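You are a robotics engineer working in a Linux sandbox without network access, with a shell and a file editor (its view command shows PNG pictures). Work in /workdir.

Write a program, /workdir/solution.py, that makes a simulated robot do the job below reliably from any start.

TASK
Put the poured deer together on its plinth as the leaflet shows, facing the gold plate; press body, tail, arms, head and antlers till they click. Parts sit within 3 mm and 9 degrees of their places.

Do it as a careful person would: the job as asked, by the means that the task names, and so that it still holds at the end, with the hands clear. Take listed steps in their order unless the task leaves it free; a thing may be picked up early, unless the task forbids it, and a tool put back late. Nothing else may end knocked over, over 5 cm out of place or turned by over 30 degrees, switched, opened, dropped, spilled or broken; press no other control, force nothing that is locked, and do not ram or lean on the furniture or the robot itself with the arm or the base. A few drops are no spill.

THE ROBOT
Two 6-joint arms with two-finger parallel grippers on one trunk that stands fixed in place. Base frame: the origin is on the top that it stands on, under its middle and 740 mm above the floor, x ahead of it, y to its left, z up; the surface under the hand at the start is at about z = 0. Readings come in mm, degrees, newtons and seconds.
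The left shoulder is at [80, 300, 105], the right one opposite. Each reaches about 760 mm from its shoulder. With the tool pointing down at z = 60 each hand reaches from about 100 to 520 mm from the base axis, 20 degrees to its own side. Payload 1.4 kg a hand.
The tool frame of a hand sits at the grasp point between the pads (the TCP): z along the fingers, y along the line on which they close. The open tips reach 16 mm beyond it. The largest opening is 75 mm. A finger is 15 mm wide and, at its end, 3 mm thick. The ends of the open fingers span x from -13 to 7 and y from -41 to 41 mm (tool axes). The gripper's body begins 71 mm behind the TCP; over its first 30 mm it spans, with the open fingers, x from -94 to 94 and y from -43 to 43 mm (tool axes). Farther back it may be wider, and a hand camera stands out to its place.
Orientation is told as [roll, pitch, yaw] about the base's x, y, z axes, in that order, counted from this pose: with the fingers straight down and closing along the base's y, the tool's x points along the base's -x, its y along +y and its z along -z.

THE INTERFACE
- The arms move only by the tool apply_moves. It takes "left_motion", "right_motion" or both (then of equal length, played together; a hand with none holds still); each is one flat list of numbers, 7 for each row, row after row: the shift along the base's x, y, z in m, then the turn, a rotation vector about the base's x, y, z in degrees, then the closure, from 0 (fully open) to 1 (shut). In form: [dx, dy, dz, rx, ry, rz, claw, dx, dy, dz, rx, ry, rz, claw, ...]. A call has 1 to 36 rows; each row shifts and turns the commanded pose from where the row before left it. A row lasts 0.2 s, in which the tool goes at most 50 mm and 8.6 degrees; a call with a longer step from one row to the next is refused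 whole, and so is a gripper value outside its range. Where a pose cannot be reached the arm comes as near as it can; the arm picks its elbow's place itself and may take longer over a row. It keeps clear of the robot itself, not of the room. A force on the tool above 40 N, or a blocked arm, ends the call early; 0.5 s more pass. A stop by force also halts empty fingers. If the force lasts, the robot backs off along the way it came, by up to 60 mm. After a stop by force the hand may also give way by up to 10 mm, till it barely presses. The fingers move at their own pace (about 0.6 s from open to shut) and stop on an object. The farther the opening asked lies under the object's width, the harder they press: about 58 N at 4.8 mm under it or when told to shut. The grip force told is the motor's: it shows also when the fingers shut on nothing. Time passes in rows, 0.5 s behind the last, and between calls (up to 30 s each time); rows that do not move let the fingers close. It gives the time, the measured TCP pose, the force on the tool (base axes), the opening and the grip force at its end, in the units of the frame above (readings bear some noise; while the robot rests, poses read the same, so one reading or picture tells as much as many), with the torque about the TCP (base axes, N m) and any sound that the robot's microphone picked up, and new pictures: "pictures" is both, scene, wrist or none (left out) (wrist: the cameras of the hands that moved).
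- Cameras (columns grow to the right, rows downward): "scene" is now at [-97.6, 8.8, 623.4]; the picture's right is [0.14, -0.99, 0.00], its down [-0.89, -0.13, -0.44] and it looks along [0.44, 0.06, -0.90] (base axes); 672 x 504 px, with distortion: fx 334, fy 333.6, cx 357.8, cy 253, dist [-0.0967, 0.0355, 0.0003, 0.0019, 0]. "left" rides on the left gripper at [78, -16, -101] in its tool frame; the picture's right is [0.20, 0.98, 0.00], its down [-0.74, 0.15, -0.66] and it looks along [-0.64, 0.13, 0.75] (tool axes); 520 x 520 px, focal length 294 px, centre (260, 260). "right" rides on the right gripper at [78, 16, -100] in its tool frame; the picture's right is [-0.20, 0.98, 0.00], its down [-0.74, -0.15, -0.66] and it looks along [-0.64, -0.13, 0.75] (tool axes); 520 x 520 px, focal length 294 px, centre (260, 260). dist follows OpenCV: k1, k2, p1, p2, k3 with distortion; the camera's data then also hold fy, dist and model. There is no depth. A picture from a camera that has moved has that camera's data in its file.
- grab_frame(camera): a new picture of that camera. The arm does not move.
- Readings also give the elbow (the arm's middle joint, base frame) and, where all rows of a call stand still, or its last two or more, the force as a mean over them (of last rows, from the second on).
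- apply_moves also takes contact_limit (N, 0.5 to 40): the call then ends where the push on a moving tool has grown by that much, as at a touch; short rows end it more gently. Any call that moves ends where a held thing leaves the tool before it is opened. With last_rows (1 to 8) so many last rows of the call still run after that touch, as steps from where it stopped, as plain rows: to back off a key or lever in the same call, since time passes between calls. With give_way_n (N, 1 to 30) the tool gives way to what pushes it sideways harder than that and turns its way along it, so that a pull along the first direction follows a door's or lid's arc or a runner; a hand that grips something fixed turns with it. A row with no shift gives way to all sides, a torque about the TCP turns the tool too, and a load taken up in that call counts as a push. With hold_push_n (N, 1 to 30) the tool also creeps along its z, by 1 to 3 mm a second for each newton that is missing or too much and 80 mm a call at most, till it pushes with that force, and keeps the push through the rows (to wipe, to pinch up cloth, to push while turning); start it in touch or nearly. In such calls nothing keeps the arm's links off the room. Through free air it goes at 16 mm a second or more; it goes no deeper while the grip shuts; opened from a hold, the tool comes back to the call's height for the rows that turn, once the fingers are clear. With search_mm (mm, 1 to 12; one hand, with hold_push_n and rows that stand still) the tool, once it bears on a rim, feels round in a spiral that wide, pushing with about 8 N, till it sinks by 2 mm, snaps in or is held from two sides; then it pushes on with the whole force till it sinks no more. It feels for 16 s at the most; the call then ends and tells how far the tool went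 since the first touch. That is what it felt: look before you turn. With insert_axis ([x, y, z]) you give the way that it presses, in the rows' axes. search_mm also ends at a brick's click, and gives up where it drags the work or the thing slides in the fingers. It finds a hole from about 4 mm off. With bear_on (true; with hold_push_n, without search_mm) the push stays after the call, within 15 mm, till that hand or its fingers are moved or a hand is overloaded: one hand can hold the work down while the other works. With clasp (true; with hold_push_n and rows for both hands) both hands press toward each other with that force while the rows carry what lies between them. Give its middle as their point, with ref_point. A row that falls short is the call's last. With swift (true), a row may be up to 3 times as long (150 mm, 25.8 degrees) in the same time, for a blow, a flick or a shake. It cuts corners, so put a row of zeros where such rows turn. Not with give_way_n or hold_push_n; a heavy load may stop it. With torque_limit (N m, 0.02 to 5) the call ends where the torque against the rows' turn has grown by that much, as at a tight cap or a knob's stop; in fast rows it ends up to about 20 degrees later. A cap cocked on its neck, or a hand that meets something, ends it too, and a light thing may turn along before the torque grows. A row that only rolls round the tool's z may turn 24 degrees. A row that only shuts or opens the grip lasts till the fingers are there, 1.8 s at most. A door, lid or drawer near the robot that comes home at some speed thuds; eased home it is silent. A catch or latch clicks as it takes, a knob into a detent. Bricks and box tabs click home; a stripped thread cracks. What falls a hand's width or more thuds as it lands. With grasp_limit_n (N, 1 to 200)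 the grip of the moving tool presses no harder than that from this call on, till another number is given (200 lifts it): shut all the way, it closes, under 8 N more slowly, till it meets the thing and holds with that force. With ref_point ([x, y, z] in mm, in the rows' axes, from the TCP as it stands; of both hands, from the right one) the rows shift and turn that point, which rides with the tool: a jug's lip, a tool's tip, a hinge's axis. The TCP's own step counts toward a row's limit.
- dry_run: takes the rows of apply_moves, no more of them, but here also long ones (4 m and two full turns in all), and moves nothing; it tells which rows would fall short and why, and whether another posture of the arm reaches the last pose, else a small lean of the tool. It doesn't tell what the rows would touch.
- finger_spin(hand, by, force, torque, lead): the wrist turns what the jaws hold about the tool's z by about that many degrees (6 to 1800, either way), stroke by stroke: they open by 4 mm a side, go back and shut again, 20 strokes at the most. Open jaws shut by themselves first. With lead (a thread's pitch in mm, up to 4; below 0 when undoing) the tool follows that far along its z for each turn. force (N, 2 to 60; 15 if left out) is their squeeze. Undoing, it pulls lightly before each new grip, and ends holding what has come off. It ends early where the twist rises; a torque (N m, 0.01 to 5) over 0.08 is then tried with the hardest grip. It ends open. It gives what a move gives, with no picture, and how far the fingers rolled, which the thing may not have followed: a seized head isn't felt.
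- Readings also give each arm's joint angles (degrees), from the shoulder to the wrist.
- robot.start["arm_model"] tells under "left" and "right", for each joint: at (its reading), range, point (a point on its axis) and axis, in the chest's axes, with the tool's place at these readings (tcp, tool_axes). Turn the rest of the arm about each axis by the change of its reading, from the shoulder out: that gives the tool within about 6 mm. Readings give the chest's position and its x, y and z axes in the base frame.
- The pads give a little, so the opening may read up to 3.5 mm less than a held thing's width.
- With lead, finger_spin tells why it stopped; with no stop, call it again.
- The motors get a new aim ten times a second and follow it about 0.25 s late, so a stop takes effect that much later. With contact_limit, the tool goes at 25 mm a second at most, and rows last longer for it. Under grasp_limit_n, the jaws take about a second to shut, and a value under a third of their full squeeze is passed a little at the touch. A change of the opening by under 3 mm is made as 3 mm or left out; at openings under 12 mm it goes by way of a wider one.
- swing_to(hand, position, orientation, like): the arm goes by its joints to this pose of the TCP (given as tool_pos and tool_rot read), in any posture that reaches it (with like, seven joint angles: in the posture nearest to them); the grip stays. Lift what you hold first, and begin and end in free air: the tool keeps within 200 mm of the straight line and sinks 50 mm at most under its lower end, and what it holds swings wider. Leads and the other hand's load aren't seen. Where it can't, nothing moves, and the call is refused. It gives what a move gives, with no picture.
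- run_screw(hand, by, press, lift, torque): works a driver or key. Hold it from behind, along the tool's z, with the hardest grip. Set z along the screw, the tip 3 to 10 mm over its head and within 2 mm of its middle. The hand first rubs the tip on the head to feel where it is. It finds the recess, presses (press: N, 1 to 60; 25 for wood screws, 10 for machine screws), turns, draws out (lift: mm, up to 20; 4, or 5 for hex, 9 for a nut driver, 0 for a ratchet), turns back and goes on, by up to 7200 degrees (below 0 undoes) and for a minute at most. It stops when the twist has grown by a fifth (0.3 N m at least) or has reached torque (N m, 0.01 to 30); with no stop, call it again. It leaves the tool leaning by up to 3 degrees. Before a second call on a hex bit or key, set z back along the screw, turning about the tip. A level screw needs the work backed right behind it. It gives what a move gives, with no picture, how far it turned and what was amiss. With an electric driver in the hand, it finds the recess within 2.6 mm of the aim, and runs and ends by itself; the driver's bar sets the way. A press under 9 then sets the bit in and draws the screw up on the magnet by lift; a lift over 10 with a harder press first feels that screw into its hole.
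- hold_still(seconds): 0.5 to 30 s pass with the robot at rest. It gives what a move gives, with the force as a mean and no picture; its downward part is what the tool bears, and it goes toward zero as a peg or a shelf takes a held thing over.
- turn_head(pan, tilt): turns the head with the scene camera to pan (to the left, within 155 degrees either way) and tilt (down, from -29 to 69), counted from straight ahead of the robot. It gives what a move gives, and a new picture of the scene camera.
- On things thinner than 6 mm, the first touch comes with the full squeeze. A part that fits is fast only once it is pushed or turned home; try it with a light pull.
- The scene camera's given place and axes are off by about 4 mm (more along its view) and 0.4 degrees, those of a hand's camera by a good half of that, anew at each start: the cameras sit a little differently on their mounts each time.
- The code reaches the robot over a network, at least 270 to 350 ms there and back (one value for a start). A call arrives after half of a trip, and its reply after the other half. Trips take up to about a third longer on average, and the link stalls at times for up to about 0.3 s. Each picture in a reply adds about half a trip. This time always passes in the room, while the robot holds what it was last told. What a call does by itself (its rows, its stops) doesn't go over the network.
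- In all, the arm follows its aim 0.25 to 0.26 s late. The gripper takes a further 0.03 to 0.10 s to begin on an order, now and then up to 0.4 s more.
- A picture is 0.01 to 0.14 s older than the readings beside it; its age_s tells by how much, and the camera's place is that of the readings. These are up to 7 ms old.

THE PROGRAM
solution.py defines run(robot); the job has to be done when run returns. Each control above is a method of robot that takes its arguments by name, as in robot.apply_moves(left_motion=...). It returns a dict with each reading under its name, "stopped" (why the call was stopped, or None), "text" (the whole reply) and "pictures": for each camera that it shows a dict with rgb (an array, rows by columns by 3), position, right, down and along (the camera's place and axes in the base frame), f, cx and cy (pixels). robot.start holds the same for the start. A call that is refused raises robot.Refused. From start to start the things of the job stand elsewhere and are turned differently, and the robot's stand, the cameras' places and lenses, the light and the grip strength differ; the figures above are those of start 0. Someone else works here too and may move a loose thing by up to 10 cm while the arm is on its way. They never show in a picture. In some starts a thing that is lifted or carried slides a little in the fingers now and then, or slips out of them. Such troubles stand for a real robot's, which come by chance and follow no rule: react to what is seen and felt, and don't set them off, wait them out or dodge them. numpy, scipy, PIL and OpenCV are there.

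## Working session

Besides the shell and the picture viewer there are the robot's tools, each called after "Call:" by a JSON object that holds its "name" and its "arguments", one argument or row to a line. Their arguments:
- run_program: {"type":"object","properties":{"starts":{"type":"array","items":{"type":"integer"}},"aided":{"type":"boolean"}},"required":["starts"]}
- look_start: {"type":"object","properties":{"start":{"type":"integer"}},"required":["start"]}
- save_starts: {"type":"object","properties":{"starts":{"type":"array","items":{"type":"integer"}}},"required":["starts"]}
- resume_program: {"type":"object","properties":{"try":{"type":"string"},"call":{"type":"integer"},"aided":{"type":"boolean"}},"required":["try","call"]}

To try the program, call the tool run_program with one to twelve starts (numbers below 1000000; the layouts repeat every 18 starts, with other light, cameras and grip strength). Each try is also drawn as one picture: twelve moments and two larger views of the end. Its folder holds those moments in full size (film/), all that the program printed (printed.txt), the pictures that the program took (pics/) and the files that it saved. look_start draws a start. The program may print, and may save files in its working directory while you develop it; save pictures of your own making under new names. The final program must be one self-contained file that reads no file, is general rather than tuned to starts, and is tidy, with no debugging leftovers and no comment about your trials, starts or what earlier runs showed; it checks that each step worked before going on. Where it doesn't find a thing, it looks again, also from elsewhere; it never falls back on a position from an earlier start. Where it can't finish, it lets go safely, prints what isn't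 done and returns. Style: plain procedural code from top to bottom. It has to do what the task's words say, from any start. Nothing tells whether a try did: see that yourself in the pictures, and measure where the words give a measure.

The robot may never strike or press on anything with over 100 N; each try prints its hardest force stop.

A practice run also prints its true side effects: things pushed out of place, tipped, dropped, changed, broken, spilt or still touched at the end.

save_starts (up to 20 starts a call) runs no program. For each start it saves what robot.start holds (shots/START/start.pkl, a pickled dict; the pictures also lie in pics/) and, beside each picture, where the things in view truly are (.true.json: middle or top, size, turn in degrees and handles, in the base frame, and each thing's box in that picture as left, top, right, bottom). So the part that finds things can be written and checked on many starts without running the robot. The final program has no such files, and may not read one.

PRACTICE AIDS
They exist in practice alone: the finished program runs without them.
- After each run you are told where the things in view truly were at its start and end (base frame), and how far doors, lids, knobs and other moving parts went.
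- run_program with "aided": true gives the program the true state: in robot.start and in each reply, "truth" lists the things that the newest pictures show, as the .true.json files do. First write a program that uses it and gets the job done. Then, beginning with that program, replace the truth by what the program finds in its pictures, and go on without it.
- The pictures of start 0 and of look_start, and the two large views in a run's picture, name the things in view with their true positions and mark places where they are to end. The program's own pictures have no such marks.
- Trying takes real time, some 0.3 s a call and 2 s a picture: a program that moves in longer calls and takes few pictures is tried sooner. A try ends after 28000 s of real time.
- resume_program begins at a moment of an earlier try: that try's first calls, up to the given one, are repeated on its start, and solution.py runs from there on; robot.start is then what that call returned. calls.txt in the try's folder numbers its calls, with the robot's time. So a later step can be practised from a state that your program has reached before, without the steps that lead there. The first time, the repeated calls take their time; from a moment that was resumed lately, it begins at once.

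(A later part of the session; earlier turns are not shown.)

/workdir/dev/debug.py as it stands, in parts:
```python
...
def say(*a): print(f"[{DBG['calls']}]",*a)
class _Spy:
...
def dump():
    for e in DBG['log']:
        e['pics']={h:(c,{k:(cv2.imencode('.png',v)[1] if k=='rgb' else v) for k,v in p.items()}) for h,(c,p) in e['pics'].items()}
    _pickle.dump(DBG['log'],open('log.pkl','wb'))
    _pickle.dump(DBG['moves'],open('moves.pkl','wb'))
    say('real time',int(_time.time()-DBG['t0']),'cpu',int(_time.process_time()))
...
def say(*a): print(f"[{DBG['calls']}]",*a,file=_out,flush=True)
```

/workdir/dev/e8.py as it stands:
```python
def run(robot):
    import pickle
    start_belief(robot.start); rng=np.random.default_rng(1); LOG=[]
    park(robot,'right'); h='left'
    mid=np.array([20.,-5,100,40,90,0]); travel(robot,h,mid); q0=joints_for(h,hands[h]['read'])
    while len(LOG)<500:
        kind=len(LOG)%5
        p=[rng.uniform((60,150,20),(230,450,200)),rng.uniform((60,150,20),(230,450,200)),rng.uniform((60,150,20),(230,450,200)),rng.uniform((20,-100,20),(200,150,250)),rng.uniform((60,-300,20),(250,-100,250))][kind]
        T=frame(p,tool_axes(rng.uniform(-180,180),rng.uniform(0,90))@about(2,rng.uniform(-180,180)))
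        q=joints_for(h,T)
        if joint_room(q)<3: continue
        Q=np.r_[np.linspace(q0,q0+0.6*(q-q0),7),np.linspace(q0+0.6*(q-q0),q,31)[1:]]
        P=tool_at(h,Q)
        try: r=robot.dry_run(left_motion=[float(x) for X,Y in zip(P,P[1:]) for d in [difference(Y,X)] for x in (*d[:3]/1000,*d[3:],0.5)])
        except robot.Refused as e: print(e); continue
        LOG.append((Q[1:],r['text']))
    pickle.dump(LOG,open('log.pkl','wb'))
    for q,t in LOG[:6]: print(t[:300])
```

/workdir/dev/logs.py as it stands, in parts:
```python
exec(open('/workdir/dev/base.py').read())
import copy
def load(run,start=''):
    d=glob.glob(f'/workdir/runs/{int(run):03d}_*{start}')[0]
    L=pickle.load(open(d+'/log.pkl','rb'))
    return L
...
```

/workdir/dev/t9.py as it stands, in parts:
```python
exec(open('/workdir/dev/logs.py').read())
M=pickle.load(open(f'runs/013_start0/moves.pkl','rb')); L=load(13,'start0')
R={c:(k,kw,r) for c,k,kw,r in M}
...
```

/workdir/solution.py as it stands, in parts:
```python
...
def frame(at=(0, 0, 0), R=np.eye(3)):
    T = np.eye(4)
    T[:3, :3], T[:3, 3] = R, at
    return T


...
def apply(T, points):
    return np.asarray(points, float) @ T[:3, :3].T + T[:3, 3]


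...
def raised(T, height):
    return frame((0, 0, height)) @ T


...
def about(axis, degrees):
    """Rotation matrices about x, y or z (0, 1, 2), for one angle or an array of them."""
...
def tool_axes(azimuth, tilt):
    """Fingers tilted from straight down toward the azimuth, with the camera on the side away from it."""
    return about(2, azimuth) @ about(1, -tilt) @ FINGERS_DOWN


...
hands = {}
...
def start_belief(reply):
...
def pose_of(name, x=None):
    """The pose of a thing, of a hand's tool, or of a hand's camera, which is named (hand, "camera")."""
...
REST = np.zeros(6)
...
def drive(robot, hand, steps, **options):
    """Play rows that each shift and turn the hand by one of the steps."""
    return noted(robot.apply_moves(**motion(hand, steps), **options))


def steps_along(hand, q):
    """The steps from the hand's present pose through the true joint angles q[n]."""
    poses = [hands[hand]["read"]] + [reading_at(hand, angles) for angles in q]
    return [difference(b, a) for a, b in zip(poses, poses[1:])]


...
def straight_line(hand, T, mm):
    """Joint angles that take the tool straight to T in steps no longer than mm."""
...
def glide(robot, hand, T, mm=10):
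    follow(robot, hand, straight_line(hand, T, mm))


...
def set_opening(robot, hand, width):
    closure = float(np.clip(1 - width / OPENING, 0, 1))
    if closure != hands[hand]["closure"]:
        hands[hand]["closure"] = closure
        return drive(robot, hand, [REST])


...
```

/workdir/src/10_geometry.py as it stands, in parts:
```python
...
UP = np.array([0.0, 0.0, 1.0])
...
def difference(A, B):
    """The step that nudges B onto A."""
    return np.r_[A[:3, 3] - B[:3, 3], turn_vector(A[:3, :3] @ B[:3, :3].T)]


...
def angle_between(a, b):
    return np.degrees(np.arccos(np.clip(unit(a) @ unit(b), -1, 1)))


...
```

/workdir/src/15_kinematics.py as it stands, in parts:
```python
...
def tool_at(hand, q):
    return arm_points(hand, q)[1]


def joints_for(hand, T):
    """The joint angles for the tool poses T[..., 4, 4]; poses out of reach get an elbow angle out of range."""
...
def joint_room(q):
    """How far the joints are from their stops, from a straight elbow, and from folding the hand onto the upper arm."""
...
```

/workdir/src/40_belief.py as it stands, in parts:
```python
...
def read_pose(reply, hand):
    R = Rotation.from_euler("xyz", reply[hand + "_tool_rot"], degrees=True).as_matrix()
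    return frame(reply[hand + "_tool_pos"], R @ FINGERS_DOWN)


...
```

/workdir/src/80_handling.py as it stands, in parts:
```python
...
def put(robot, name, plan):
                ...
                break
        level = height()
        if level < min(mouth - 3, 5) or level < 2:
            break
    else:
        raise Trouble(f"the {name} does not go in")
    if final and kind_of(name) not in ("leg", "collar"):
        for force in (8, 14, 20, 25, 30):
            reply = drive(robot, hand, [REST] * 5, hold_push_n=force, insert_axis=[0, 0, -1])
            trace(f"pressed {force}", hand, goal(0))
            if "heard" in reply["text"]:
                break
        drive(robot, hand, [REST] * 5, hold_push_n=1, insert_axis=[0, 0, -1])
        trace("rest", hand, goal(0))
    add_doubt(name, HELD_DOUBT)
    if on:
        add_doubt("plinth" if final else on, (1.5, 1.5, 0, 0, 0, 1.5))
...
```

```bash
cd /workdir; cat runs/015_start0/out.txt | cut -c1-190 | tail -70
```

```text
[140] down [ 0.9 -0.   0.2  0.1  0.   0.1] F [0.3, -0.7, 2.4] w 28.9
[141] look lr plin:88 file:99 sele:80 right:86 rack:78 body:85 orar:86 blan:100 goan:100
[141] seen [ 0.2 -0.3 -0.2  0.   0.6 -0.8] F [0.0, 0.4, 1.7] w 28.9
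[144] look lr rack:82 plin:86 file:94 sele:86 orar:87 left:89 right:81 body:82 blan:97 goan:100
[144] left second leg [ 0.1 -0.1 -0.3 -0.  -0.2 -0.3]
[144] plan body left to plinth 0.3
[148] look l rack:88 body:99 goan:100 left:88
[150] look l rack:94 body:96 left:94
[153] look l rack:100 body:97 left:91
[162] look l rack:96 body:98
[162] plan body left to plinth 0.2
[164] look l rack:90 plin:99 body:98 sele:94 goan:90
[172] look lr rack:91 plin:91 body:86 sele:81 right:80 file:67 tail:50
[172] above [-0.  -0.2 18.1  0.   0.2  0.1] F [-0.8, 0.4, -0.2] w 17.1
[173] down [ 0.8 -0.3 11.5 -0.   0.1  0.1] F [0.6, -1.0, 0.0] w 17.1
[174]   ~ stopped in row 9 (left hand): the force on the tool changed by as much as was asked; the commanded pose now lies on the row's line, as far along as the tool got
[174] down [-0.3  0.3  2.3 -0.3 -0.  -0. ] F [0.0, 0.3, -0.5] w 17.1
[175] pressed 8 [-1.1  0.5  1.8 -1.  -0.4 -0.3] F [1.4, 0.4, 6.8] w 17.1
[176] pressed 14 [-1.4  1.1  0.5 -1.5 -0.7 -0.2] F [0.4, 1.4, 10.5] w 17.1
[177]   ~ heard: snap
[177] pressed 20 [-1.3  0.1 -0.6 -2.5 -0.8 -0.2] F [2.5, 1.8, 17.3] w 17.1
[178] rest [-0.6 -0.4  0.1 -1.9 -0.4 -0.2] F [-0.2, 0.5, 3.4] w 17.5
[179] look lr rack:93 plin:90 body:90 sele:71 right:82 file:88 tail:61
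[179] seen [-0.5 -0.6  1.2 -0.  -0.3  0.1] F [1.2, 1.7, 4.6] w 17.1
[182] look lr rack:93 plin:89 body:90 sele:81 left:93 right:81 file:89 tail:56
[182] left body [ 0.4 -0.   1.3  0.   0.1  0. ]
[182] plan tail right to body 0.1
[186] look r rack:83 blan:100 tail:100 goan:96 right:92
[188] look r rack:90 grar:97 blan:100 tail:89 goan:94 right:93
[192] look r rack:90 grar:87 blan:99 tail:68 goan:95 right:89
[197] look r rack:93 grar:100 blan:100 tail:88 goan:96
[197] plan tail right to body 0.0
[199] look r rack:96 plin:99 body:93 orar:98 tail:96
[207] look lr rack:99 plin:89 body:90 file:87 sele:85 orar:97 tail:83 left:75
[207] above [-0.6 -0.2 10.4 -0.   1.   0.1] F [0.2, -0.6, 0.0] w 16.7
[208] down [-0.2  0.3  1.9  0.4 -0.2  0.2] F [1.4, 2.0, 0.2] w 16.7
[209] pressed 8 [-0.3 -0.   0.8  0.9 -0.4  0.2] F [-0.4, -0.5, 4.6] w 16.7
[210] pressed 14 [-0.7  0.   0.2  1.4 -0.6  0.1] F [1.4, -0.4, 11.2] w 16.7
[211]   ~ heard: snap
[211] pressed 20 [-0.7 -0.2 -1.5  2.2 -0.9 -0. ] F [2.0, -1.1, 15.6] w 16.7
[212] rest [-0.6 -0.3 -0.8  2.  -0.7 -0. ] F [-0.7, -2.4, 5.6] w 16.7
[213] look lr rack:98 plin:89 body:93 file:79 sele:85 orar:90 tail:91 left:74
[213] seen [ 0.5 -0.8 -0.7  2.2  0.   0. ] F [-0.9, -2.9, 5.7] w 16.7
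[216] look lr rack:93 plin:91 body:93 file:79 sele:85 orar:97 tail:86 left:79 right:78
[216] left tail [-0.2  0.2 -0.2  1.6  2.7  0.4]
[216] plan orange arm right to left 10.3
[221] look r rack:100 plin:99 body:75 sele:88 orar:93 tail:71 right:91
[223] look r plin:100 body:81 sele:58 orar:98 right:91
[226] look r plin:99 sele:70 orar:87 right:58
[233] look r plin:100 sele:79 orar:90
[233] plan orange arm right to left 8.6
[237] look lr plin:87 body:90 file:100 orar:87 tail:96 goan:93 left:71
[241] look lr plin:74 body:86 file:97 orar:75 tail:93 goan:91 left:71
[246] look lr body:85 file:100 orar:72 tail:91 right:71
[246] plan orange arm left to body 4.6
[249] look l rack:92 plin:100 body:88 orar:88 tail:81
[252] look lr rack:87 plin:57 body:85 orar:87 blan:95 tail:83 right:82 head:81 sele:86
[252] above [-0.2 -0.3 12.  -0.9  0.5  0.6] F [1.2, 1.0, -0.5] w 18.6
[253] down [ 0.7 -1.  -0.3 -0.1  0.1 -0.1] F [-0.7, 0.3, -0.4] w 18.6
[254] pressed 8 [-0.4 -2.1 -1.8 -0.9  0.4 -0.1] F [-0.2, 3.8, 8.1] w 18.6
[255] pressed 14 [-0.9 -3.9 -2.6 -2.7  0.4 -0.2] F [-1.3, 4.6, 7.7] w 18.6
[256] pressed 20 [ -2.  -11.   -3.   -5.6   0.9  -0.7] F [-1.1, 6.9, 15.2] w 19.0
[257] pressed 25 [ -4.4 -25.4  -6.1  -9.9   1.3  -2.6] F [-2.3, 4.2, 18.5] w 19.0
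[258] pressed 30 [ -7.3 -44.5  -9.4 -15.6   1.   -5.2] F [-4.4, 0.7, 19.2] w 18.6
[259] rest [ -5.7 -35.5  -3.8 -12.7   0.6  -4.9] F [-2.4, 0.6, 11.7] w 18.6
[260] look lr rack:84 blan:94 right:70 sele:63
[260] seen [ -9.5 -35.   -1.5 -13.    0.4  -5.8] F [-2.7, 0.1, 12.0] w 18.6
[263] look lr rack:83 blan:97 goan:100 left:61 right:87
[263] TROUBLE the orange arm is not where it should be
[263] real time 723 cpu 138
```

```bash
cd /workdir; grep -v "look" runs/015_start4/out.txt | cut -c1-190 | tail -70; echo ======; tail -25 runs/015_start5/out.txt | cut -c1-190; echo =====; cat runs/015_start7/out.txt | cut -c1-190
```

```text
[64] down [ 0.2  0.3 34.9 -0.  -0.2  0.1] F [-0.5, 1.0, -0.5] w 29.0
[65] down [-0.2 -0.1 21.3 -0.1  0.1 -0.3] F [0.9, 0.9, 0.2] w 29.0
[66] down [ 0.5  0.1  8.   0.2  0.2 -0.1] F [-0.5, -0.7, 0.1] w 29.0
[67] down [ 0.1 -0.1  0.   0.1  0.   0.5] F [0.5, 0.0, 1.8] w 29.0
[68] seen [ 0.2 -0.1  0.3 -0.8  0.4  0.4] F [0.8, -0.7, 0.9] w 29.0
[71] left first leg [ 0.4  0.5  0.2  0.4 -0.3  0.2]
[71] plan second leg left to plinth 0.2
[82] plan second leg left to plinth 0.0
[91] above [ 0.   0.4 52.6 -0.3  0.2 -0.1] F [0.0, -0.6, -0.3] w 29.7
[92] down [-0.3  1.  48.5 -0.2 -0.1  0. ] F [1.5, -1.0, -0.6] w 29.7
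[102] above [-0.1 -0.2 51.1  0.1  0.   0.1] F [-0.3, -0.7, 0.5] w 29.7
[103] down [ 0.2 -0.4 46.3 -0.  -0.1 -0.1] F [-1.9, -0.6, 0.2] w 29.7
[104] down [-0.  -0.4 33.3 -0.2 -0.3 -0.1] F [-0.7, -0.3, 0.2] w 29.7
[105] down [-0.4 -0.3 16.5 -0.1  0.   0. ] F [-2.0, 1.9, 0.2] w 29.7
[106] down [ 0.5 -0.3  8.5 -0.1  0.2  0. ] F [-0.9, 0.5, 0.7] w 29.7
[107] down [ 0.3 -0.2 -0.  -0.1  0.2  0. ] F [-0.4, -0.9, 2.0] w 29.7
[108] seen [-0.  -0.3  0.   0.4 -0.3 -0.1] F [-0.2, 0.2, 1.4] w 29.7
[111] left second leg [-0.1  0.2 -0.1  0.1 -0.2 -0.6]
[111] plan body left to plinth 0.9
[127] plan body left to plinth 0.8
[136] above [ 0.9 -0.  18.4 -0.   0.6  0.1] F [0.3, -0.4, -0.6] w 17.1
[137] down [-0.  -0.6 12.8 -0.2  0.1  0.2] F [0.3, 0.0, -1.0] w 17.1
[142] above [-0.  -0.3 15.7  0.  -0.3 -0.3] F [-0.2, -0.1, -0.2] w 17.1
[143] down [-0.2 -0.2  8.9 -0.2  0.  -0.1] F [-0.2, -1.3, 0.1] w 17.1
[144] down [-0.8 -0.8  2.7 -0.2 -0.2  0.1] F [0.5, -1.2, 3.4] w 17.1
[145] pressed 8 [-0.9 -0.7  2.  -0.5 -0.5  0.2] F [0.3, -0.1, 7.1] w 17.1
[146] pressed 14 [-1.8 -0.3  1.4 -1.1 -0.9  0.1] F [0.8, -0.2, 10.3] w 17.1
[147]   ~ heard: snap
[147] pressed 20 [-1.4 -0.8 -0.3 -2.3 -1.6 -0. ] F [0.1, 1.6, 16.4] w 17.1
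[148] rest [-0.6 -1.6  0.3 -1.9 -1.1 -0. ] F [-1.0, 1.2, 5.5] w 17.1
[149] seen [-0.2 -1.2  1.3  0.5 -0.3  0. ] F [-0.8, 2.3, 4.6] w 17.1
[152] left body [ 0.3  0.4  1.5 -0.6  0.4  0.1]
[152] plan tail right to body 0.6
[166] plan tail right to body 0.2
[171] above [-0.1  0.1 12.7  0.3 -0.2 -0. ] F [0.4, -0.3, -1.1] w 16.8
[172]   ~ stopped in row 10 (right hand): the force on the tool changed by as much as was asked; the commanded pose now lies on the row's line, as far along as the tool got
[172] down [-0.2 -0.5  2.3 -0.   0.1 -0. ] F [-0.5, -0.6, 0.4] w 16.8
[173] pressed 8 [ 0.  -0.2  0.6  0.4 -0.3 -0. ] F [0.2, -0.6, 4.9] w 16.8
[174] pressed 14 [-0.3 -0.3 -0.5  1.3 -0.6 -0.1] F [0.9, -1.8, 10.3] w 16.8
[175]   ~ heard: snap
[175] pressed 20 [-0.7 -0.5 -2.1  2.  -1.  -0.1] F [0.9, -2.1, 13.7] w 16.8
[176] rest [-0.6 -0.4 -1.4  1.7 -0.7 -0.2] F [-2.0, -2.9, 6.0] w 16.8
[177] seen [ 0.1 -0.8 -0.2  1.8 -0.6 -0.3] F [-1.1, -2.6, 5.0] w 16.8
[180] left tail [-0.3  0.4 -0.1 -1.6  1.1 -0.5]
[180] plan orange arm right to left 10.1
[191] plan orange arm right to left 8.2
[207] plan orange arm left to body 1.5
[213] above [-0.7 -0.6 12.2 -0.1 -0.5 -0.7] F [0.2, -0.8, -0.4] w 18.2
[214] down [ 0.1  0.2  2.1 -0.5 -0.4 -0.2] F [-0.3, -1.0, 2.9] w 18.2
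[215] pressed 8 [-0.   0.2  1.6 -0.7 -0.8 -0.3] F [-1.2, -1.5, 5.7] w 18.2
[216] pressed 14 [-0.7  0.   0.1 -0.7 -1.9 -0.7] F [-3.9, -2.6, 11.5] w 18.2
[217]   ~ heard: snap
[217] pressed 20 [-1.1  0.1 -1.1 -1.1 -2.5 -0.9] F [-5.1, -2.9, 16.2] w 18.2
[218] rest [-0.6 -0.2 -0.7 -0.3 -1.8 -0.9] F [-2.0, -0.4, 5.7] w 18.2
[219] seen [-0.7 -0.2  0.2 -0.3 -2.  -1.6] F [-2.9, 0.2, 7.0] w 18.2
[222] left orange arm [ 0.4  0.3  0.8  0.4  1.1 -0.2]
[222] plan green arm left to right 10.3
[240] plan green arm left to right 8.3
[255] plan green arm right to body 3.8
[274] above [-0.9  0.7 11.4 -0.   0.1  0.2] F [0.4, 0.0, 0.0] w 18.2
[275] down [-0.4  0.5  1.5 -0.  -0.5  0.1] F [1.0, 1.4, -0.6] w 18.2
[276] pressed 8 [ 0.6 -0.2 -1.5  0.7 -1.   0.1] F [-0.6, -0.4, 3.8] w 18.2
[277] pressed 14 [ 0.2 -0.4 -2.7  1.7 -1.8  0.2] F [-2.7, -2.4, 9.5] w 18.2
[278] pressed 20 [ 4.2  3.3 -3.   3.6 -3.7  0.1] F [-4.7, -4.9, 12.9] w 18.2
[279] pressed 25 [28.9 28.4 -5.  10.2 -9.9 -1.3] F [1.0, -0.8, 10.7] w 16.8
[280] pressed 30 [ 38.9  41.1 -10.9  14.3 -12.7  -1.6] F [0.4, -1.7, 14.0] w 16.8
[281] rest [ 36.5  37.8  -9.7  13.1 -11.3  -1.4] F [1.1, 0.5, 9.3] w 16.4
[282] seen [ 36.3  37.5  -9.7  13.  -11.4  -1.4] F [0.6, -0.5, 9.6] w 16.4
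[285] TROUBLE the green arm is not where it should be
[285] real time 830 cpu 153
======
[188]   ~ stopped in row 8 (right hand): the force on the tool changed by as much as was asked; the commanded pose now lies on the row's line, as far along as the tool got
[188] down [-0.8  0.2  7.3  0.2  0.2 -0.1] F [-2.9, -2.5, -1.8] w 17.3
[195] look lr plin:81 body:84 head:90 file:78 sele:74 left:86 tail:94
[195] above [-0.6 -0.4  7.8 -0.2 -0.   0. ] F [1.1, 0.7, 0.4] w 17.3
[196]   ~ stopped in row 6 (right hand): the force on the tool changed by as much as was asked; the commanded pose now lies on the row's line, as far along as the tool got
[196] down [-0.4 -0.3  6.9  0.4 -0.4 -0. ] F [0.1, -0.8, 0.6] w 17.3
[203] look lr plin:79 body:83 head:88 file:83 sele:64 left:88 tail:94
[203] above [-0.8  0.1 10.5  0.2  0.   0.1] F [-0.8, -1.2, -0.3] w 17.3
[204]   ~ stopped in row 7 (right hand): the force on the tool changed by as much as was asked; the commanded pose now lies on the row's line, as far along as the tool got
[204] down [-0.6  0.1  6.7  0.3  0.2  0. ] F [0.7, 0.1, 0.2] w 17.3
[209] look lr plin:81 body:82 head:90 file:81 sele:59 left:87 tail:94
[209] above [-0.3 -0.1  8.9 -0.1  0.2  0.1] F [0.1, 0.3, 0.4] w 17.3
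[210]   ~ stopped in row 6 (right hand): the force on the tool changed by as much as was asked; the commanded pose now lies on the row's line, as far along as the tool got
[210] down [-0.6 -0.7  7.7  0.2  0.1  0.1] F [0.9, 1.9, 1.2] w 17.3
[214] look lr plin:81 body:83 head:91 file:77 sele:58 left:87 tail:94
[217] look lr plin:81 body:84 head:91 file:77 sele:58 left:88 tail:94
[217] above [ 0.3  0.4 11.5  0.  -0.   0. ] F [-0.3, 0.1, 0.1] w 17.3
[218]   ~ stopped in row 6 (right hand): the force on the tool changed by as much as was asked; the commanded pose now lies on the row's line, as far along as the tool got
[218] down [-0.1 -0.2  6.9 -0.2  0.3 -0.1] F [-1.2, -1.1, -1.0] w 17.1
[221] look lr plin:80 body:85 head:90 file:81 sele:62 left:87 tail:94
[221] above [-0.3  0.   9.8  0.2  0.1  0.1] F [0.1, -0.5, 0.6] w 17.1
[222]   ~ stopped in row 6 (right hand): the force on the tool changed by as much as was asked; the commanded pose now lies on the row's line, as far along as the tool got
[222] down [ 1.2 -0.2  8.4  0.2  0.  -0. ] F [-1.2, -2.2, -2.2] w 17.1
[222] TROUBLE the tail does not go in
[222] real time 590 cpu 105
=====
[5] look r coll:99 right:96
[7] look r coll:99 right:96
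[9] look r rack:64 right:96
[12] look l plin:98 file:99 orar:94 grar:99 left:94
[14] look l plin:98 file:100 orar:77 grar:93 left:96
[16] look l file:99 left:92
[18] look l plin:93 sele:100 orar:95 grar:100 left:95
[20] look l plin:90 grar:94 left:95
[22] look l body:96 head:89 left:97
[24] look l body:93 head:96 left:96
[27] look r rack:54 coll:100 right:95
[29] look r rack:48 right:96
[33] look r orar:98 grar:100 right:95
[33] look r orar:98 grar:100 right:95
[35] look r rack:51 right:97
[43] look r rack:47 orar:93 right:96
[43] look r rack:50 orar:99 right:96
[45] look r rack:58 right:97
[45] look r rack:61 right:97
[47] look r orar:98 right:94
[47] look r orar:100 right:93
[49] look r rack:46 orar:93 right:96
[49] look r rack:46 orar:94 right:96
[59] look r orar:95 grar:90 right:95
[59] look r orar:94 grar:85 right:95
[61] look r orar:98 grar:98 right:97
[61] look r orar:98 grar:95 right:98
[63] look r orar:100 grar:98 right:93
[63] look r orar:100 grar:100 right:93
[65] look r orar:100 right:94
[65] look r orar:100 right:94
[69] look r orar:98 grar:96 right:97
[69] look r orar:98 grar:95 right:97
[71] look r orar:96 grar:97 right:96
[71] look r orar:96 grar:97 right:96
[73] look r right:97
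[73] look r right:97
[75] look r orar:100 right:87
[75] look r orar:100 right:87
[75] TROUBLE the blue antler is nowhere to be seen
[75] real time 244 cpu 69
```

View /workdir/start0/pics/000_scene.png

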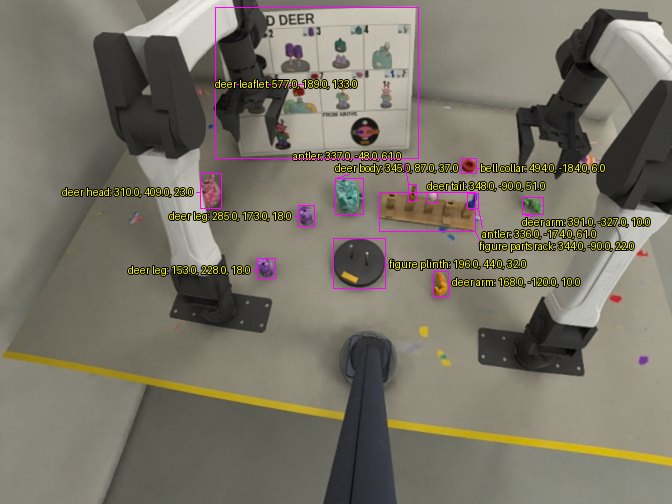

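```bash
cd /workdir; cat dev/base.py; cat > dev/t10.py <<'EOF'
exec(open('/workdir/dev/base.py').read())
def jac(hand,q):
    T=tool_at(hand,q); return np.array([difference(tool_at(hand,q+0.01*e),T)/0.01 for e in np.eye(6)]).T   # mm/deg, deg/deg
for d in sorted(glob.glob('/workdir/runs/015_start[04]')):
    M=pickle.load(open(d+'/moves.pkl','rb'))
    for i,(c,k,kw,r) in enumerate(M):
        if kw.get('hold_push_n')==8:
            hand='left' if 'left_motion' in kw else 'right'
            r0=M[i-1][3]; T0=read_pose(r0,hand); q0=joints_for(hand,T0); J=jac(hand,q0)
            print(d[-6:],c,hand,'q',q0.round(0),'tilt',round(angle_between(T0[:3,2],-UP)))
            dz=np.linalg.solve(J,[0,0,-1,0,0,0]); print('   per mm down',dz.round(3))
            for c,k,kw,r in M[i:i+5]:
                if 'hold_push_n' not in kw: break
                T=read_pose(r,hand); q=joints_for(hand,T); J=jac(hand,q)
                W=np.r_[np.subtract(r[hand+'_force'],0)*np.degrees(1)/1000,r[hand+'_torque']]
                print('  ',kw['hold_push_n'],'dq',(q-q0).round(2),'tau',(J.T@W).round(2),r[hand+'_force'],r[hand+'_torque'])
print(M[i][3]['text'])
print([m for m in M if m[2].get('hold_push_n')==20][0][3]['text'][:1500])
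EOF
python dev/t10.py | cut -c1-220 | head -90
```

```text
import pickle,sys,json,time,glob,os
for f in sorted(glob.glob('/workdir/src/*.py')): exec(compile(open(f).read(),f,'exec'))
exec(open('/workdir/dev/util.py').read())
np.set_printoptions(precision=2, suppress=True, linewidth=180)
start0 175 left q [ 54.   1. 104.  73.  90.  97.] tilt 2
   per mm down [ 0.    0.01  0.22 -0.23  0.    0.  ]
   8 dq [ 0.05 -0.82  0.99 -0.99 -0.11 -0.15] tau [-0.38 -1.68 -1.79 -0.08  0.07 -0.  ] [1.4, 0.4, 6.8] [0.2, -0.02, -0.04]
   14 dq [-0.01 -1.51  2.   -1.91 -0.14 -0.1 ] tau [-0.3  -2.55 -2.33  0.31 -0.15 -0.  ] [0.4, 1.4, 10.5] [0.3, 0.07, 0.01]
   20 dq [-0.22 -1.98  2.85 -3.05 -0.68 -0.37] tau [-0.84 -4.13 -4.2   0.16 -0.24  0.02] [2.5, 1.8, 17.3] [0.45, 0.29, -0.05]
   1 dq [-0.26 -1.17  1.85 -2.15 -0.66 -0.42] tau [-0.06 -0.96 -0.82  0.03 -0.17  0.03] [-0.2, 0.5, 3.4] [-0.05, 0.01, 0.04]
start0 209 right q [58. 23. 84. 70. 89. 77.] tilt 3
   per mm down [ 0.    0.01  0.21 -0.22  0.    0.  ]
   8 dq [-0.06 -0.6   1.1  -1.08 -0.14 -0.05] tau [ 0.08 -1.61 -0.99  0.15 -0.24 -0.03] [-0.4, -0.5, 4.6] [-0.01, 0.02, 0.02]
   14 dq [-0.06 -1.1   1.94 -1.92 -0.25  0.07] tau [-0.55 -3.87 -2.87 -0.05 -0.25  0.05] [1.4, -0.4, 11.2] [-0.12, 0.03, -0.01]
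   20 dq [-0.16 -1.83  3.38 -3.4  -0.44  0.09] tau [-0.87 -5.14 -3.69  0.23 -0.18  0.05] [2.0, -1.1, 15.6] [-0.44, 0.07, -0.01]
   1 dq [-0.21 -1.66  2.99 -2.96 -0.49  0.04] tau [-0.16 -1.89 -0.76  0.6  -0.18 -0.08] [-0.7, -2.4, 5.6] [-0.05, 0.06, -0.01]
start0 254 left q [ 53. -12. 122.  41.  55. -45.] tilt 44
   per mm down [-0.    0.03  0.21 -0.23 -0.   -0.  ]
   8 dq [-0.02 -0.33  0.98 -1.33 -0.57  0.38] tau [-0.41 -2.2  -1.83  0.09 -0.26  0.11] [-0.2, 3.8, 8.1] [0.12, 0.04, -0.01]
   14 dq [-0.35 -1.24  2.73 -3.88 -1.74  0.71] tau [-0.23 -2.15 -1.47  0.3  -0.34  0.16] [-1.3, 4.6, 7.7] [0.09, 0.01, 0.03]
   20 dq [-0.51 -1.44  4.41 -7.77 -3.94  1.45] tau [-0.53 -4.1  -3.44  0.09 -0.74  0.32] [-1.1, 6.9, 15.2] [0.31, 0.15, 0.0]
   25 dq [ -0.07  -0.64   6.86 -14.75  -7.14   2.05] tau [ 0.16 -5.15 -4.97 -0.69 -1.43  0.42] [-2.3, 4.2, 18.5] [0.32, 0.23, 0.04]
   30 dq [  0.85   0.77  10.   -24.88 -10.56   3.13] tau [ 1.25 -5.63 -5.77 -1.39 -2.01  0.5 ] [-4.4, 0.7, 19.2] [0.25, 0.3, 0.1]
start4 145 left q [37. 10. 95. 75. 89. 99.] tilt 1
   per mm down [ 0.    0.    0.22 -0.23  0.    0.  ]
   8 dq [-0.02 -0.42  0.68 -0.67 -0.03  0.09] tau [-0.05 -2.01 -1.78  0.01 -0.19  0.02] [0.3, -0.1, 7.1] [0.19, 0.06, 0.0]
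   14 dq [-0.06 -1.27  1.88 -1.75 -0.22 -0.04] tau [-0.06 -2.94 -2.73 -0.13 -0.31 -0.03] [0.8, -0.2, 10.3] [0.21, 0.09, -0.08]
   20 dq [-0.31 -2.26  3.58 -3.76 -0.73 -0.33] tau [-0.27 -4.47 -3.67  0.45 -0.44 -0.12] [0.1, 1.6, 16.4] [0.44, 0.37, -0.13]
   1 dq [-0.29 -1.38  2.38 -2.73 -0.74 -0.33] tau [-0.05 -1.78 -1.17  0.2  -0.15 -0.06] [-1.0, 1.2, 5.5] [0.0, -0.09, 0.0]
start4 173 right q [ 48.  30.  73.  74.  88. 106.] tilt 3
   per mm down [ 0.   -0.    0.23 -0.23  0.    0.  ]
   8 dq [-0.   -0.58  1.3  -1.36 -0.03  0.03] tau [-0.23 -1.93 -1.22  0.02 -0.1   0.01] [0.2, -0.6, 4.9] [-0.08, 0.01, -0.01]
   14 dq [-0.13 -1.48  3.06 -3.04 -0.42 -0.04] tau [-0.75 -4.12 -2.65 -0.06 -0.14 -0.  ] [0.9, -1.8, 10.3] [-0.08, 0.0, 0.02]
   20 dq [-0.19 -2.35  4.81 -4.7  -0.63 -0.05] tau [-0.8  -5.17 -3.27  0.18 -0.25 -0.  ] [0.9, -2.1, 13.7] [-0.35, 0.19, 0.04]
   1 dq [-0.18 -1.94  4.02 -3.91 -0.63  0.04] tau [-0.05 -2.3  -0.74  0.75 -0.18 -0.11] [-2.0, -2.9, 6.0] [-0.11, 0.03, -0.02]
start4 215 left q [ 64.  12.  96.  73. 103. -84.] tilt 13
   per mm down [ 0.    0.01  0.21 -0.23 -0.    0.  ]
   8 dq [ 0.13 -0.34  0.59 -0.61  0.24  0.04] tau [ 0.6  -1.55 -1.47 -0.02  0.23 -0.04] [-1.2, -1.5, 5.7] [0.13, 0.03, 0.02]
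   14 dq [ 0.72 -0.85  1.85 -1.8   1.2   0.2 ] tau [ 1.46 -3.22 -2.83  0.07  0.24 -0.01] [-3.9, -2.6, 11.5] [0.15, 0.09, 0.06]
   20 dq [ 0.95 -1.47  2.98 -2.93  1.58  0.26] tau [ 1.79 -4.32 -3.68  0.39  0.36 -0.05] [-5.1, -2.9, 16.2] [0.36, 0.31, 0.09]
   1 dq [ 0.79 -0.51  1.69 -1.6   1.35  0.07] tau [ 0.59 -1.55 -1.14  0.28  0.17 -0.02] [-2.0, -0.4, 5.7] [0.12, 0.07, -0.01]
start4 276 right q [ 60.  22.  81.  45. 103.  24.] tilt 34
   per mm down [ 0.   -0.    0.23 -0.23  0.    0.  ]
   8 dq [-0.12 -0.79  2.07 -2.16  0.06 -0.09] tau [ 0.13 -1.56 -1.04 -0.09 -0.01 -0.01] [-0.6, -0.4, 3.8] [-0.1, 0.1, 0.0]
   14 dq [-0.03 -2.04  4.53 -4.69  0.15 -0.23] tau [ 0.45 -4.11 -2.4  -0.03 -0.02 -0.02] [-2.7, -2.4, 9.5] [-0.13, 0.13, 0.0]
   20 dq [ 0.04 -3.06  7.03 -8.81  0.87 -0.36] tau [ 0.56 -5.71 -2.97  0.19  0.07 -0.04] [-4.7, -4.9, 12.9] [-0.17, 0.13, -0.04]
   25 dq [ -0.17  -2.14  10.56 -22.3    3.15  -0.58] tau [-0.67 -5.06 -4.06 -1.39  0.58 -0.14] [1.0, -0.8, 10.7] [-0.18, -0.1, -0.03]
   30 dq [ -0.29  -1.59  13.96 -31.25   3.47  -0.71] tau [-0.65 -6.55 -4.95 -1.56  0.55 -0.19] [0.4, -1.7, 14.0] [-0.43, 0.15, 0.01]
time_s: 700.6
left_tool_pos: [348.4, 157.6, 73.1]
left_tool_rot: [30.7, 44.2, 116.7]
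left_force: [0.3, 0.0, 0.5]
left_mean force: [0.0, 0.23, 0.03]
left_torque: [0.05, -0.03, -0.01]
left_grip_width: 24.8
left_grip_force: 0.1
left_joint angles: [-2.4, 21.7, 0.0, 114.6, 63.2, 40.9, 92.6]
left_elbow: [177.8, 305.0, 350.1]
right_tool_pos: [313.2, 95.0, 101.0]
right_tool_rot: [6.8, -42.4, 27.2]
right_force: [3.5, 2.1, 3.9]
right_mean force: [3.63, 2.4, 2.98]
right_torque: [-0.07, 0.1, 0.02]
right_grip_width: 26.9
right_grip_force: 2.2
right_joint angles: [60.6, 16.8, 0.0, 98.1, 24.7, 105.6, 25.0]
right_elbow: [107.0, -216.1, 358.2]
left joints allow a turn about the tool's z of: [220.0, -20.0]
right joints allow a turn about the tool's z of: [90.0, -150.0]
chest position: [0.1, 0.0, 105.1]
chest axes: [[1.0, 0.0, 0.0], [0.0, 1.0, 0.0], [0.0, 0.0, 1.0]]
head pan, tilt: [-2.3, 57.1]
time_s: 377.1
left_tool_pos: [294.6, 68.2, 117.6]
left_tool_rot: [-2.7, 2.0, 62.6]
left_force: [0.1, 1.6, 16.4]
left_mean force: [0.9, 2.16, 15.13]
left_torque: [0.44, 0.37, -0.13]
left_grip_width: 17.1
left_grip_force: 34.4
left_joint angles: [36.3, 7.6, 0.0, 98.6, 70.8, 88.5, 99.1]
left_elbow: [104.1, 267.0, 367.1]
right_tool_pos: [349.0, -10.6, 79.7]
right_tool_rot: [53.9, -14.0, 5.4]
right_force: [0.7, 0.3, 0.5]
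right_mean force: [0.1, -0.13, 0.12]
right_torque: [-0.01, -0.01, -0.01]
right_grip_width: 74.9
right_grip_force: 0.1
right_joint angles: [26.2, 15.1, 0.0, 115.7, 12.8, 45.1, 29.0]
right_elbow: [140.1, -261.0, 360.0]
left joints allow a turn about the tool's z of: [230.0, -10.0]
chest position: [0.1, 0.0, 105.1]
chest axes: [[1.0, 0.0, 0.0001], [0.0, 1.0, 0.0], [-0.0001, 0.0, 1.0]]
```

```bash
cd /workdir; cat > dev/e9.py <<'EOF'
STIFF=np.array([80,80,80,10,10,10.])
def torques(hand,q,local,F):
    p=apply(tool_at(hand,q),local)
    return np.array([(apply(tool_at(hand,q+0.01*e),local)-p)@F/0.01 for e in np.eye(6)])*np.degrees(1)/1000
def jac(hand,q):
    T=tool_at(hand,q); return np.array([difference(tool_at(hand,q+0.01*e),T)/0.01 for e in np.eye(6)]).T
def run(robot):
    robot=_Spy(robot)
    try:
        start_belief(robot.start)
        hand='left'; tip=np.array([0,0,16.])
        set_opening(robot,hand,0)
        for R in (tool_axes(0,45), about(0,-35)@tool_axes(40,20), tool_axes(0,0)):
            T=frame(np.array([390,290,0.])-R@tip,R)
            glide(robot,hand,raised(T,30),20)
            r=drive(robot,hand,steps_along(hand,straight_line(hand,raised(T,-15),1.5)),contact_limit=5)
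            r=drive(robot,hand,[REST]*2)
            q=joints_for(hand,hands[hand]['read']); T0=hands[hand]['read']; off=np.zeros(6)
            say('q',q,r[hand+'_mean force'],r[hand+'_torque'])
            for F in (6,12,18,24,30,15,0):
                new=np.degrees(torques(hand,q,tip,-F*UP)/STIFF)
                P=tool_at(hand,q+np.linspace(off,new,5)); off=new
                r=drive(robot,hand,[difference(b,a) for a,b in zip(P,P[1:])]+[REST]*2)
                qn=joints_for(hand,hands[hand]['read']); J=jac(hand,qn)
                tau=-J.T@np.r_[np.array(r[hand+'_mean force'])*np.degrees(1)/1000,r[hand+'_torque']]
                say(F,'off-dq',np.round(off-(qn-q),1).tolist(),'tau',np.round(tau,2).tolist(),'F',r[hand+'_mean force'],'tip',apply(hands[hand]['read'],tip)-apply(T0,tip),difference(hands[hand]['read'],T0)[3:])
            glide(robot,hand,raised(pose_of(hand),50),20)
    except Trouble as t: say('TROUBLE',t)
    finally: dump()
EOF
cat > dev/mk.sh <<'EOF'
#!/bin/bash
cd /workdir; cat src/*.py dev/debug.py dev/$1.py > solution.py; python -m py_compile solution.py && wc -l solution.py
EOF
chmod +x dev/mk.sh; dev/mk.sh e9
```

```text
1842 solution.py
```

Call:
{"name": "run_program", "arguments": {
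  "starts": [0,18],
  "aided": true
}}

```text
start 0: the program ran to its end; ended at 4 s after 2 calls; force stops 0; side effects: none; picture: runs/016_start0/film.png
truly, at the start (base frame, mm): figure plinth middle [196.0, 44.0, 32.0], turned -109.0 degrees; deer leg middle [153.0, 228.0, 18.0], turned 179.0 degrees; deer leg middle [285.0, 173.0, 18.0], turned 28.0 degrees; bell collar middle [494.0, -184.0, 6.0], turned 89.0 degrees; deer body middle [345.0, 87.0, 37.0], turned -157.0 degrees; deer head middle [310.0, 409.0, 23.0], turned -176.0 degrees; deer tail middle [348.0, -90.0, 51.0], turned -91.0 degrees; deer arm middle [168.0, -120.0, 10.0], turned -53.0 degrees; antler middle [337.0, -48.0, 61.0], turned 179.0 degrees; deer arm middle [391.0, -327.0, 10.0], turned 111.0 degrees; antler middle [336.0, -174.0, 61.0], turned -1.0 degrees; deer leaflet middle [577.0, 189.0, 133.0], turned -79.0 degrees; figure parts rack middle [344.0, -90.0, 22.0], turned -91.0 degrees
truly, at the end (base frame, mm): figure plinth middle [196.0, 44.0, 32.0], turned -109.0 degrees; deer leg middle [153.0, 228.0, 18.0], turned 179.0 degrees; deer leg middle [285.0, 173.0, 18.0], turned 28.0 degrees; bell collar middle [494.0, -184.0, 6.0], turned 89.0 degrees; deer body middle [345.0, 87.0, 37.0], turned -157.0 degrees; deer head middle [310.0, 409.0, 23.0], turned -176.0 degrees; deer tail middle [348.0, -90.0, 51.0], turned -91.0 degrees; deer arm middle [168.0, -120.0, 10.0], turned -53.0 degrees; antler middle [337.0, -48.0, 61.0], turned 179.0 degrees; deer arm middle [391.0, -327.0, 10.0], turned 111.0 degrees; antler middle [336.0, -174.0, 61.0], turned -1.0 degrees; deer leaflet middle [577.0, 189.0, 133.0], turned -79.0 degrees; figure parts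 rack middle [344.0, -90.0, 22.0], turned -91.0 degrees

start 18: the program ran to its end; ended at 4 s after 2 calls; force stops 0; side effects: none; picture: runs/016_start18/film.png
truly, at the start (base frame, mm): figure plinth middle [196.0, 44.0, 32.0], turned -109.0 degrees; deer leg middle [153.0, 228.0, 18.0], turned 179.0 degrees; deer leg middle [285.0, 173.0, 18.0], turned 28.0 degrees; bell collar middle [494.0, -184.0, 6.0], turned 89.0 degrees; deer body middle [345.0, 87.0, 37.0], turned -157.0 degrees; deer head middle [310.0, 409.0, 23.0], turned -176.0 degrees; deer tail middle [348.0, -90.0, 51.0], turned -91.0 degrees; deer arm middle [168.0, -120.0, 10.0], turned -53.0 degrees; antler middle [337.0, -48.0, 61.0], turned 179.0 degrees; deer arm middle [391.0, -327.0, 10.0], turned 111.0 degrees; antler middle [336.0, -174.0, 61.0], turned -1.0 degrees; deer leaflet middle [577.0, 189.0, 133.0], turned -79.0 degrees; figure parts rack middle [344.0, -90.0, 22.0], turned -91.0 degrees
truly, at the end (base frame, mm): figure plinth middle [196.0, 44.0, 32.0], turned -109.0 degrees; deer leg middle [153.0, 228.0, 18.0], turned 179.0 degrees; deer leg middle [285.0, 173.0, 18.0], turned 28.0 degrees; bell collar middle [494.0, -184.0, 6.0], turned 89.0 degrees; deer body middle [345.0, 87.0, 37.0], turned -157.0 degrees; deer head middle [310.0, 409.0, 23.0], turned -176.0 degrees; deer tail middle [348.0, -90.0, 51.0], turned -91.0 degrees; deer arm middle [168.0, -120.0, 10.0], turned -53.0 degrees; antler middle [337.0, -48.0, 61.0], turned 179.0 degrees; deer arm middle [391.0, -327.0, 10.0], turned 111.0 degrees; antler middle [336.0, -174.0, 61.0], turned -1.0 degrees; deer leaflet middle [577.0, 189.0, 133.0], turned -79.0 degrees;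 figure parts rack middle [344.0, -90.0, 22.0], turned -91.0 degrees
```

```bash
cd /workdir; cat runs/016_start0/out.txt; cat runs/016_start0/calls.txt | cut -c1-300
```

```text
[2] TROUBLE the left arm does not reach that far
[2] real time 1 cpu 1
1 1.4 s apply_moves
2 3.8 s apply_moves
```

```bash
cd /workdir; cat > dev/t11.py <<'EOF'
exec(open('/workdir/dev/base.py').read())
tip=np.array([0,0,16.])
for R in (tool_axes(0,45),tool_axes(0,35),tool_axes(0,25), about(0,-35)@tool_axes(40,20),about(0,35)@tool_axes(-40,20), tool_axes(0,0)):
    for p in ([390,290,0.],[440,330,0]):
        T=frame(np.array(p)-R@tip,R); q=joints_for('left',T); print(q.round(0),joint_room(q).round(0))
EOF
python dev/t11.py
```

```text
[  2.  -9. 150.  -6.  92.   2.] 0.0
[ -6.   3. 139.  -7.  86.  -4.] 11.0
[  2.  -3. 139.   9.  91.   2.] 11.0
[ -6.   8. 127.  10.  87.  -5.] 23.0
[  2.   4. 127.  23.  91.   2.] 23.0
[ -5.  15. 115.  26.  88.  -5.] 35.0
[-15.  16. 117.  36.  65.  32.] 33.0
[-19.  28. 100.  44.  65.  27.] 43.0
[ 19.  18. 115.  39. 115. -28.] 35.0
[ 10.  24. 106.  37. 114. -37.] 44.0
[ 2. 26. 97. 56. 90.  2.] 32.0
[-4. 37. 80. 63. 90. -4.] 25.0
```

```bash
cd /workdir; sed -i 's/tool_axes(0,45)/tool_axes(0,42)/; s/\[390,290,0.\]/[430,320,0.]/' dev/e9.py; dev/mk.sh e9
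```

```text
1842 solution.py
```

Call:
{"name": "run_program", "arguments": {
  "starts": [0,18],
  "aided": true
}}

```text
start 0: the program crashed; ended at 23 s after 10 calls; force stops 1, the hardest at 40 N; side effects: none; picture: runs/017_start0/film.png
truly, at the start (base frame, mm): figure plinth middle [196.0, 44.0, 32.0], turned -109.0 degrees; deer leg middle [153.0, 228.0, 18.0], turned 179.0 degrees; deer leg middle [285.0, 173.0, 18.0], turned 28.0 degrees; bell collar middle [494.0, -184.0, 6.0], turned 89.0 degrees; deer body middle [345.0, 87.0, 37.0], turned -157.0 degrees; deer head middle [310.0, 409.0, 23.0], turned -176.0 degrees; deer tail middle [348.0, -90.0, 51.0], turned -91.0 degrees; deer arm middle [168.0, -120.0, 10.0], turned -53.0 degrees; antler middle [337.0, -48.0, 61.0], turned 179.0 degrees; deer arm middle [391.0, -327.0, 10.0], turned 111.0 degrees; antler middle [336.0, -174.0, 61.0], turned -1.0 degrees; deer leaflet middle [577.0, 189.0, 133.0], turned -79.0 degrees; figure parts rack middle [344.0, -90.0, 22.0], turned -91.0 degrees
truly, at the end (base frame, mm): figure plinth middle [196.0, 44.0, 32.0], turned -109.0 degrees; deer leg middle [153.0, 228.0, 18.0], turned 179.0 degrees; deer leg middle [285.0, 173.0, 18.0], turned 28.0 degrees; bell collar middle [494.0, -184.0, 6.0], turned 89.0 degrees; deer body middle [345.0, 87.0, 37.0], turned -157.0 degrees; deer head middle [310.0, 409.0, 23.0], turned -176.0 degrees; deer tail middle [348.0, -90.0, 51.0], turned -91.0 degrees; deer arm middle [168.0, -120.0, 10.0], turned -53.0 degrees; antler middle [337.0, -48.0, 61.0], turned 179.0 degrees; deer arm middle [391.0, -327.0, 10.0], turned 111.0 degrees; antler middle [336.0, -174.0, 61.0], turned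 -1.0 degrees; deer leaflet middle [577.0, 189.0, 133.0], turned -79.0 degrees; figure parts rack middle [344.0, -90.0, 22.0], turned -91.0 degrees
Traceback (most recent call last):
  File "solution.py", line 1838, in run
    tau=-J.T@np.r_[np.array(r[hand+'_mean force'])*np.degrees(1)/1000,r[hand+'_torque']]
                            ~^^^^^^^^^^^^^^^^^^^^
KeyError: 'left_mean force'

start 18: the program crashed; ended at 23 s after 10 calls; force stops 1, the hardest at 40 N; side effects: none; picture: runs/017_start18/film.png
truly, at the start (base frame, mm): figure plinth middle [196.0, 44.0, 32.0], turned -109.0 degrees; deer leg middle [153.0, 228.0, 18.0], turned 179.0 degrees; deer leg middle [285.0, 173.0, 18.0], turned 28.0 degrees; bell collar middle [494.0, -184.0, 6.0], turned 89.0 degrees; deer body middle [345.0, 87.0, 37.0], turned -157.0 degrees; deer head middle [310.0, 409.0, 23.0], turned -176.0 degrees; deer tail middle [348.0, -90.0, 51.0], turned -91.0 degrees; deer arm middle [168.0, -120.0, 10.0], turned -53.0 degrees; antler middle [337.0, -48.0, 61.0], turned 179.0 degrees; deer arm middle [391.0, -327.0, 10.0], turned 111.0 degrees; antler middle [336.0, -174.0, 61.0], turned -1.0 degrees; deer leaflet middle [577.0, 189.0, 133.0], turned -79.0 degrees; figure parts rack middle [344.0, -90.0, 22.0], turned -91.0 degrees
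truly, at the end (base frame, mm): figure plinth middle [196.0, 44.0, 32.0], turned -109.0 degrees; deer leg middle [153.0, 228.0, 18.0], turned 179.0 degrees; deer leg middle [285.0, 173.0, 18.0], turned 28.0 degrees; bell collar middle [494.0, -184.0, 6.0], turned 89.0 degrees; deer body middle [345.0, 87.0, 37.0], turned -157.0 degrees; deer head middle [310.0, 409.0, 23.0], turned -176.0 degrees; deer tail middle [348.0, -90.0, 51.0], turned -91.0 degrees; deer arm middle [168.0, -120.0, 10.0], turned -53.0 degrees; antler middle [337.0, -48.0, 61.0], turned 179.0 degrees; deer arm middle [391.0, -327.0, 10.0], turned 111.0 degrees; antler middle [336.0, -174.0, 61.0], turned -1.0 degrees; deer leaflet middle [577.0, 189.0, 133.0], turned -79.0 degrees; figure parts rack middle [344.0, -90.0, 22.0], turned -91.0 degrees
Traceback (most recent call last):
  File "solution.py", line 1838, in run
    tau=-J.T@np.r_[np.array(r[hand+'_mean force'])*np.degrees(1)/1000,r[hand+'_torque']]
                            ~^^^^^^^^^^^^^^^^^^^^
KeyError: 'left_mean force'
```

```bash
cd /workdir; cat runs/017_start0/out.txt | cut -c1-250; cat runs/017_start18/out.txt | cut -c1-250
```

```text
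[3]   ~ stopped in row 22 (left hand): the force on the tool changed by as much as was asked; the commanded pose now lies on the row's line, as far along as the tool got
[4] q [ -4.2   1.  137.5  -1.7  87.1  -3. ] [0.44, 0.08, 0.22] [0.06, -0.02, 0.03]
[5] 6 off-dq [-0.0, 1.6, 1.0, 5.3, 0.1, 0.1] tau [0.02, 2.33, 2.24, 0.85, 0.04, -0.02] F [-0.23, 0.05, 6.9] tip [-1.3  0.1 -1.5] [ 0.1  0.  -0.1]
[6] 12 off-dq [-0.0, 2.9, 2.6, 9.7, 0.3, 0.2] tau [-0.08, 3.98, 3.85, 1.5, 0.12, -0.05] F [-0.26, -0.27, 11.63] tip [-3.4 -0.2 -3.6] [ 0.1  0.7 -0.1]
[7] 18 off-dq [-0.0, 4.5, 3.9, 14.4, 0.3, 0.2] tau [-0.04, 5.82, 6.08, 2.5, 0.11, -0.0] F [1.31, -0.01, 16.52] tip [-5.4  0.2 -5.2] [0.2 1.1 0. ]
[8]   ~ stops so far: 1 | stopped in row 6 (left hand): the arm was blocked (hand on something outside); the commanded pose is now the measured one
[8] 24 off-dq [-0.1, 5.1, 6.0, 22.1, 0.5, 0.1] tau [-0.04, 6.78, 7.85, 3.42, 0.07, 0.04] F [4.7, 0.22, 18.25] tip [ 7.1  0.6 -0.5] [ 0.3 -1.3 -0. ]
[9]   ~ stops so far: 1
[9] 30 off-dq [0.1, 9.6, 7.5, 19.0, 0.7, 0.1] tau [-0.08, 1.05, 1.86, 0.96, 0.05, -0.02] F [3.06, -0.07, 2.33] tip [-18.8  -0.5  -1.8] [-0.1  3.7  0. ]
[10]   ~ stops so far: 2, the hardest at 40 N | stopped in row 5 (left hand): the force on the tool passed its limit at 40 N (the readings are from after the stop); the commanded pose is now the measured one
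[10] real time 15 cpu 1
[3]   ~ stopped in row 21 (left hand): the force on the tool changed by as much as was asked; the commanded pose now lies on the row's line, as far along as the tool got
[4] q [ -4.3   1.1 137.3  -1.5  86.9  -3. ] [0.09, 0.42, 0.1] [0.0, -0.02, -0.01]
[5] 6 off-dq [0.1, 1.4, 1.4, 5.0, 0.1, 0.1] tau [-0.16, 2.2, 2.16, 0.88, 0.11, -0.01] F [0.02, -0.4, 6.23] tip [-0.9  0.8 -1.4] [0.1 0.2 0.1]
[6] 12 off-dq [-0.1, 3.0, 2.3, 10.1, 0.1, -0.0] tau [0.12, 4.39, 4.53, 1.83, -0.02, -0.01] F [0.77, 0.26, 12.57] tip [-3.1 -0.4 -3.5] [0.1 0.4 0. ]
[7] 18 off-dq [-0.0, 4.3, 4.1, 14.2, 0.3, 0.1] tau [0.07, 5.91, 6.09, 2.47, 0.03, 0.01] F [1.06, 0.24, 16.83] tip [-5.1  0.1 -5.4] [0.1 1.2 0. ]
[8]   ~ stops so far: 1 | stopped in row 6 (left hand): the arm was blocked (hand on something outside); the commanded pose is now the measured one
[8] 24 off-dq [-0.1, 5.0, 5.9, 22.3, 0.4, -0.1] tau [0.07, 7.26, 8.45, 3.91, 0.05, 0.04] F [5.18, 0.51, 18.49] tip [ 7.6  1.  -0.5] [ 0.3 -1.5  0.2]
[9]   ~ stops so far: 1
[9] 30 off-dq [-0.1, 9.8, 7.4, 18.8, 0.2, 0.0] tau [0.14, 1.08, 1.88, 1.0, -0.03, -0.0] F [2.95, 0.55, 2.23] tip [-19.6  -0.1  -1.7] [0.3 3.8 0.3]
[10]   ~ stops so far: 2, the hardest at 40 N | stopped in row 5 (left hand): the force on the tool passed its limit at 40 N (the readings are from after the stop); the commanded pose is now the measured one
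[10] real time 15 cpu 1
```

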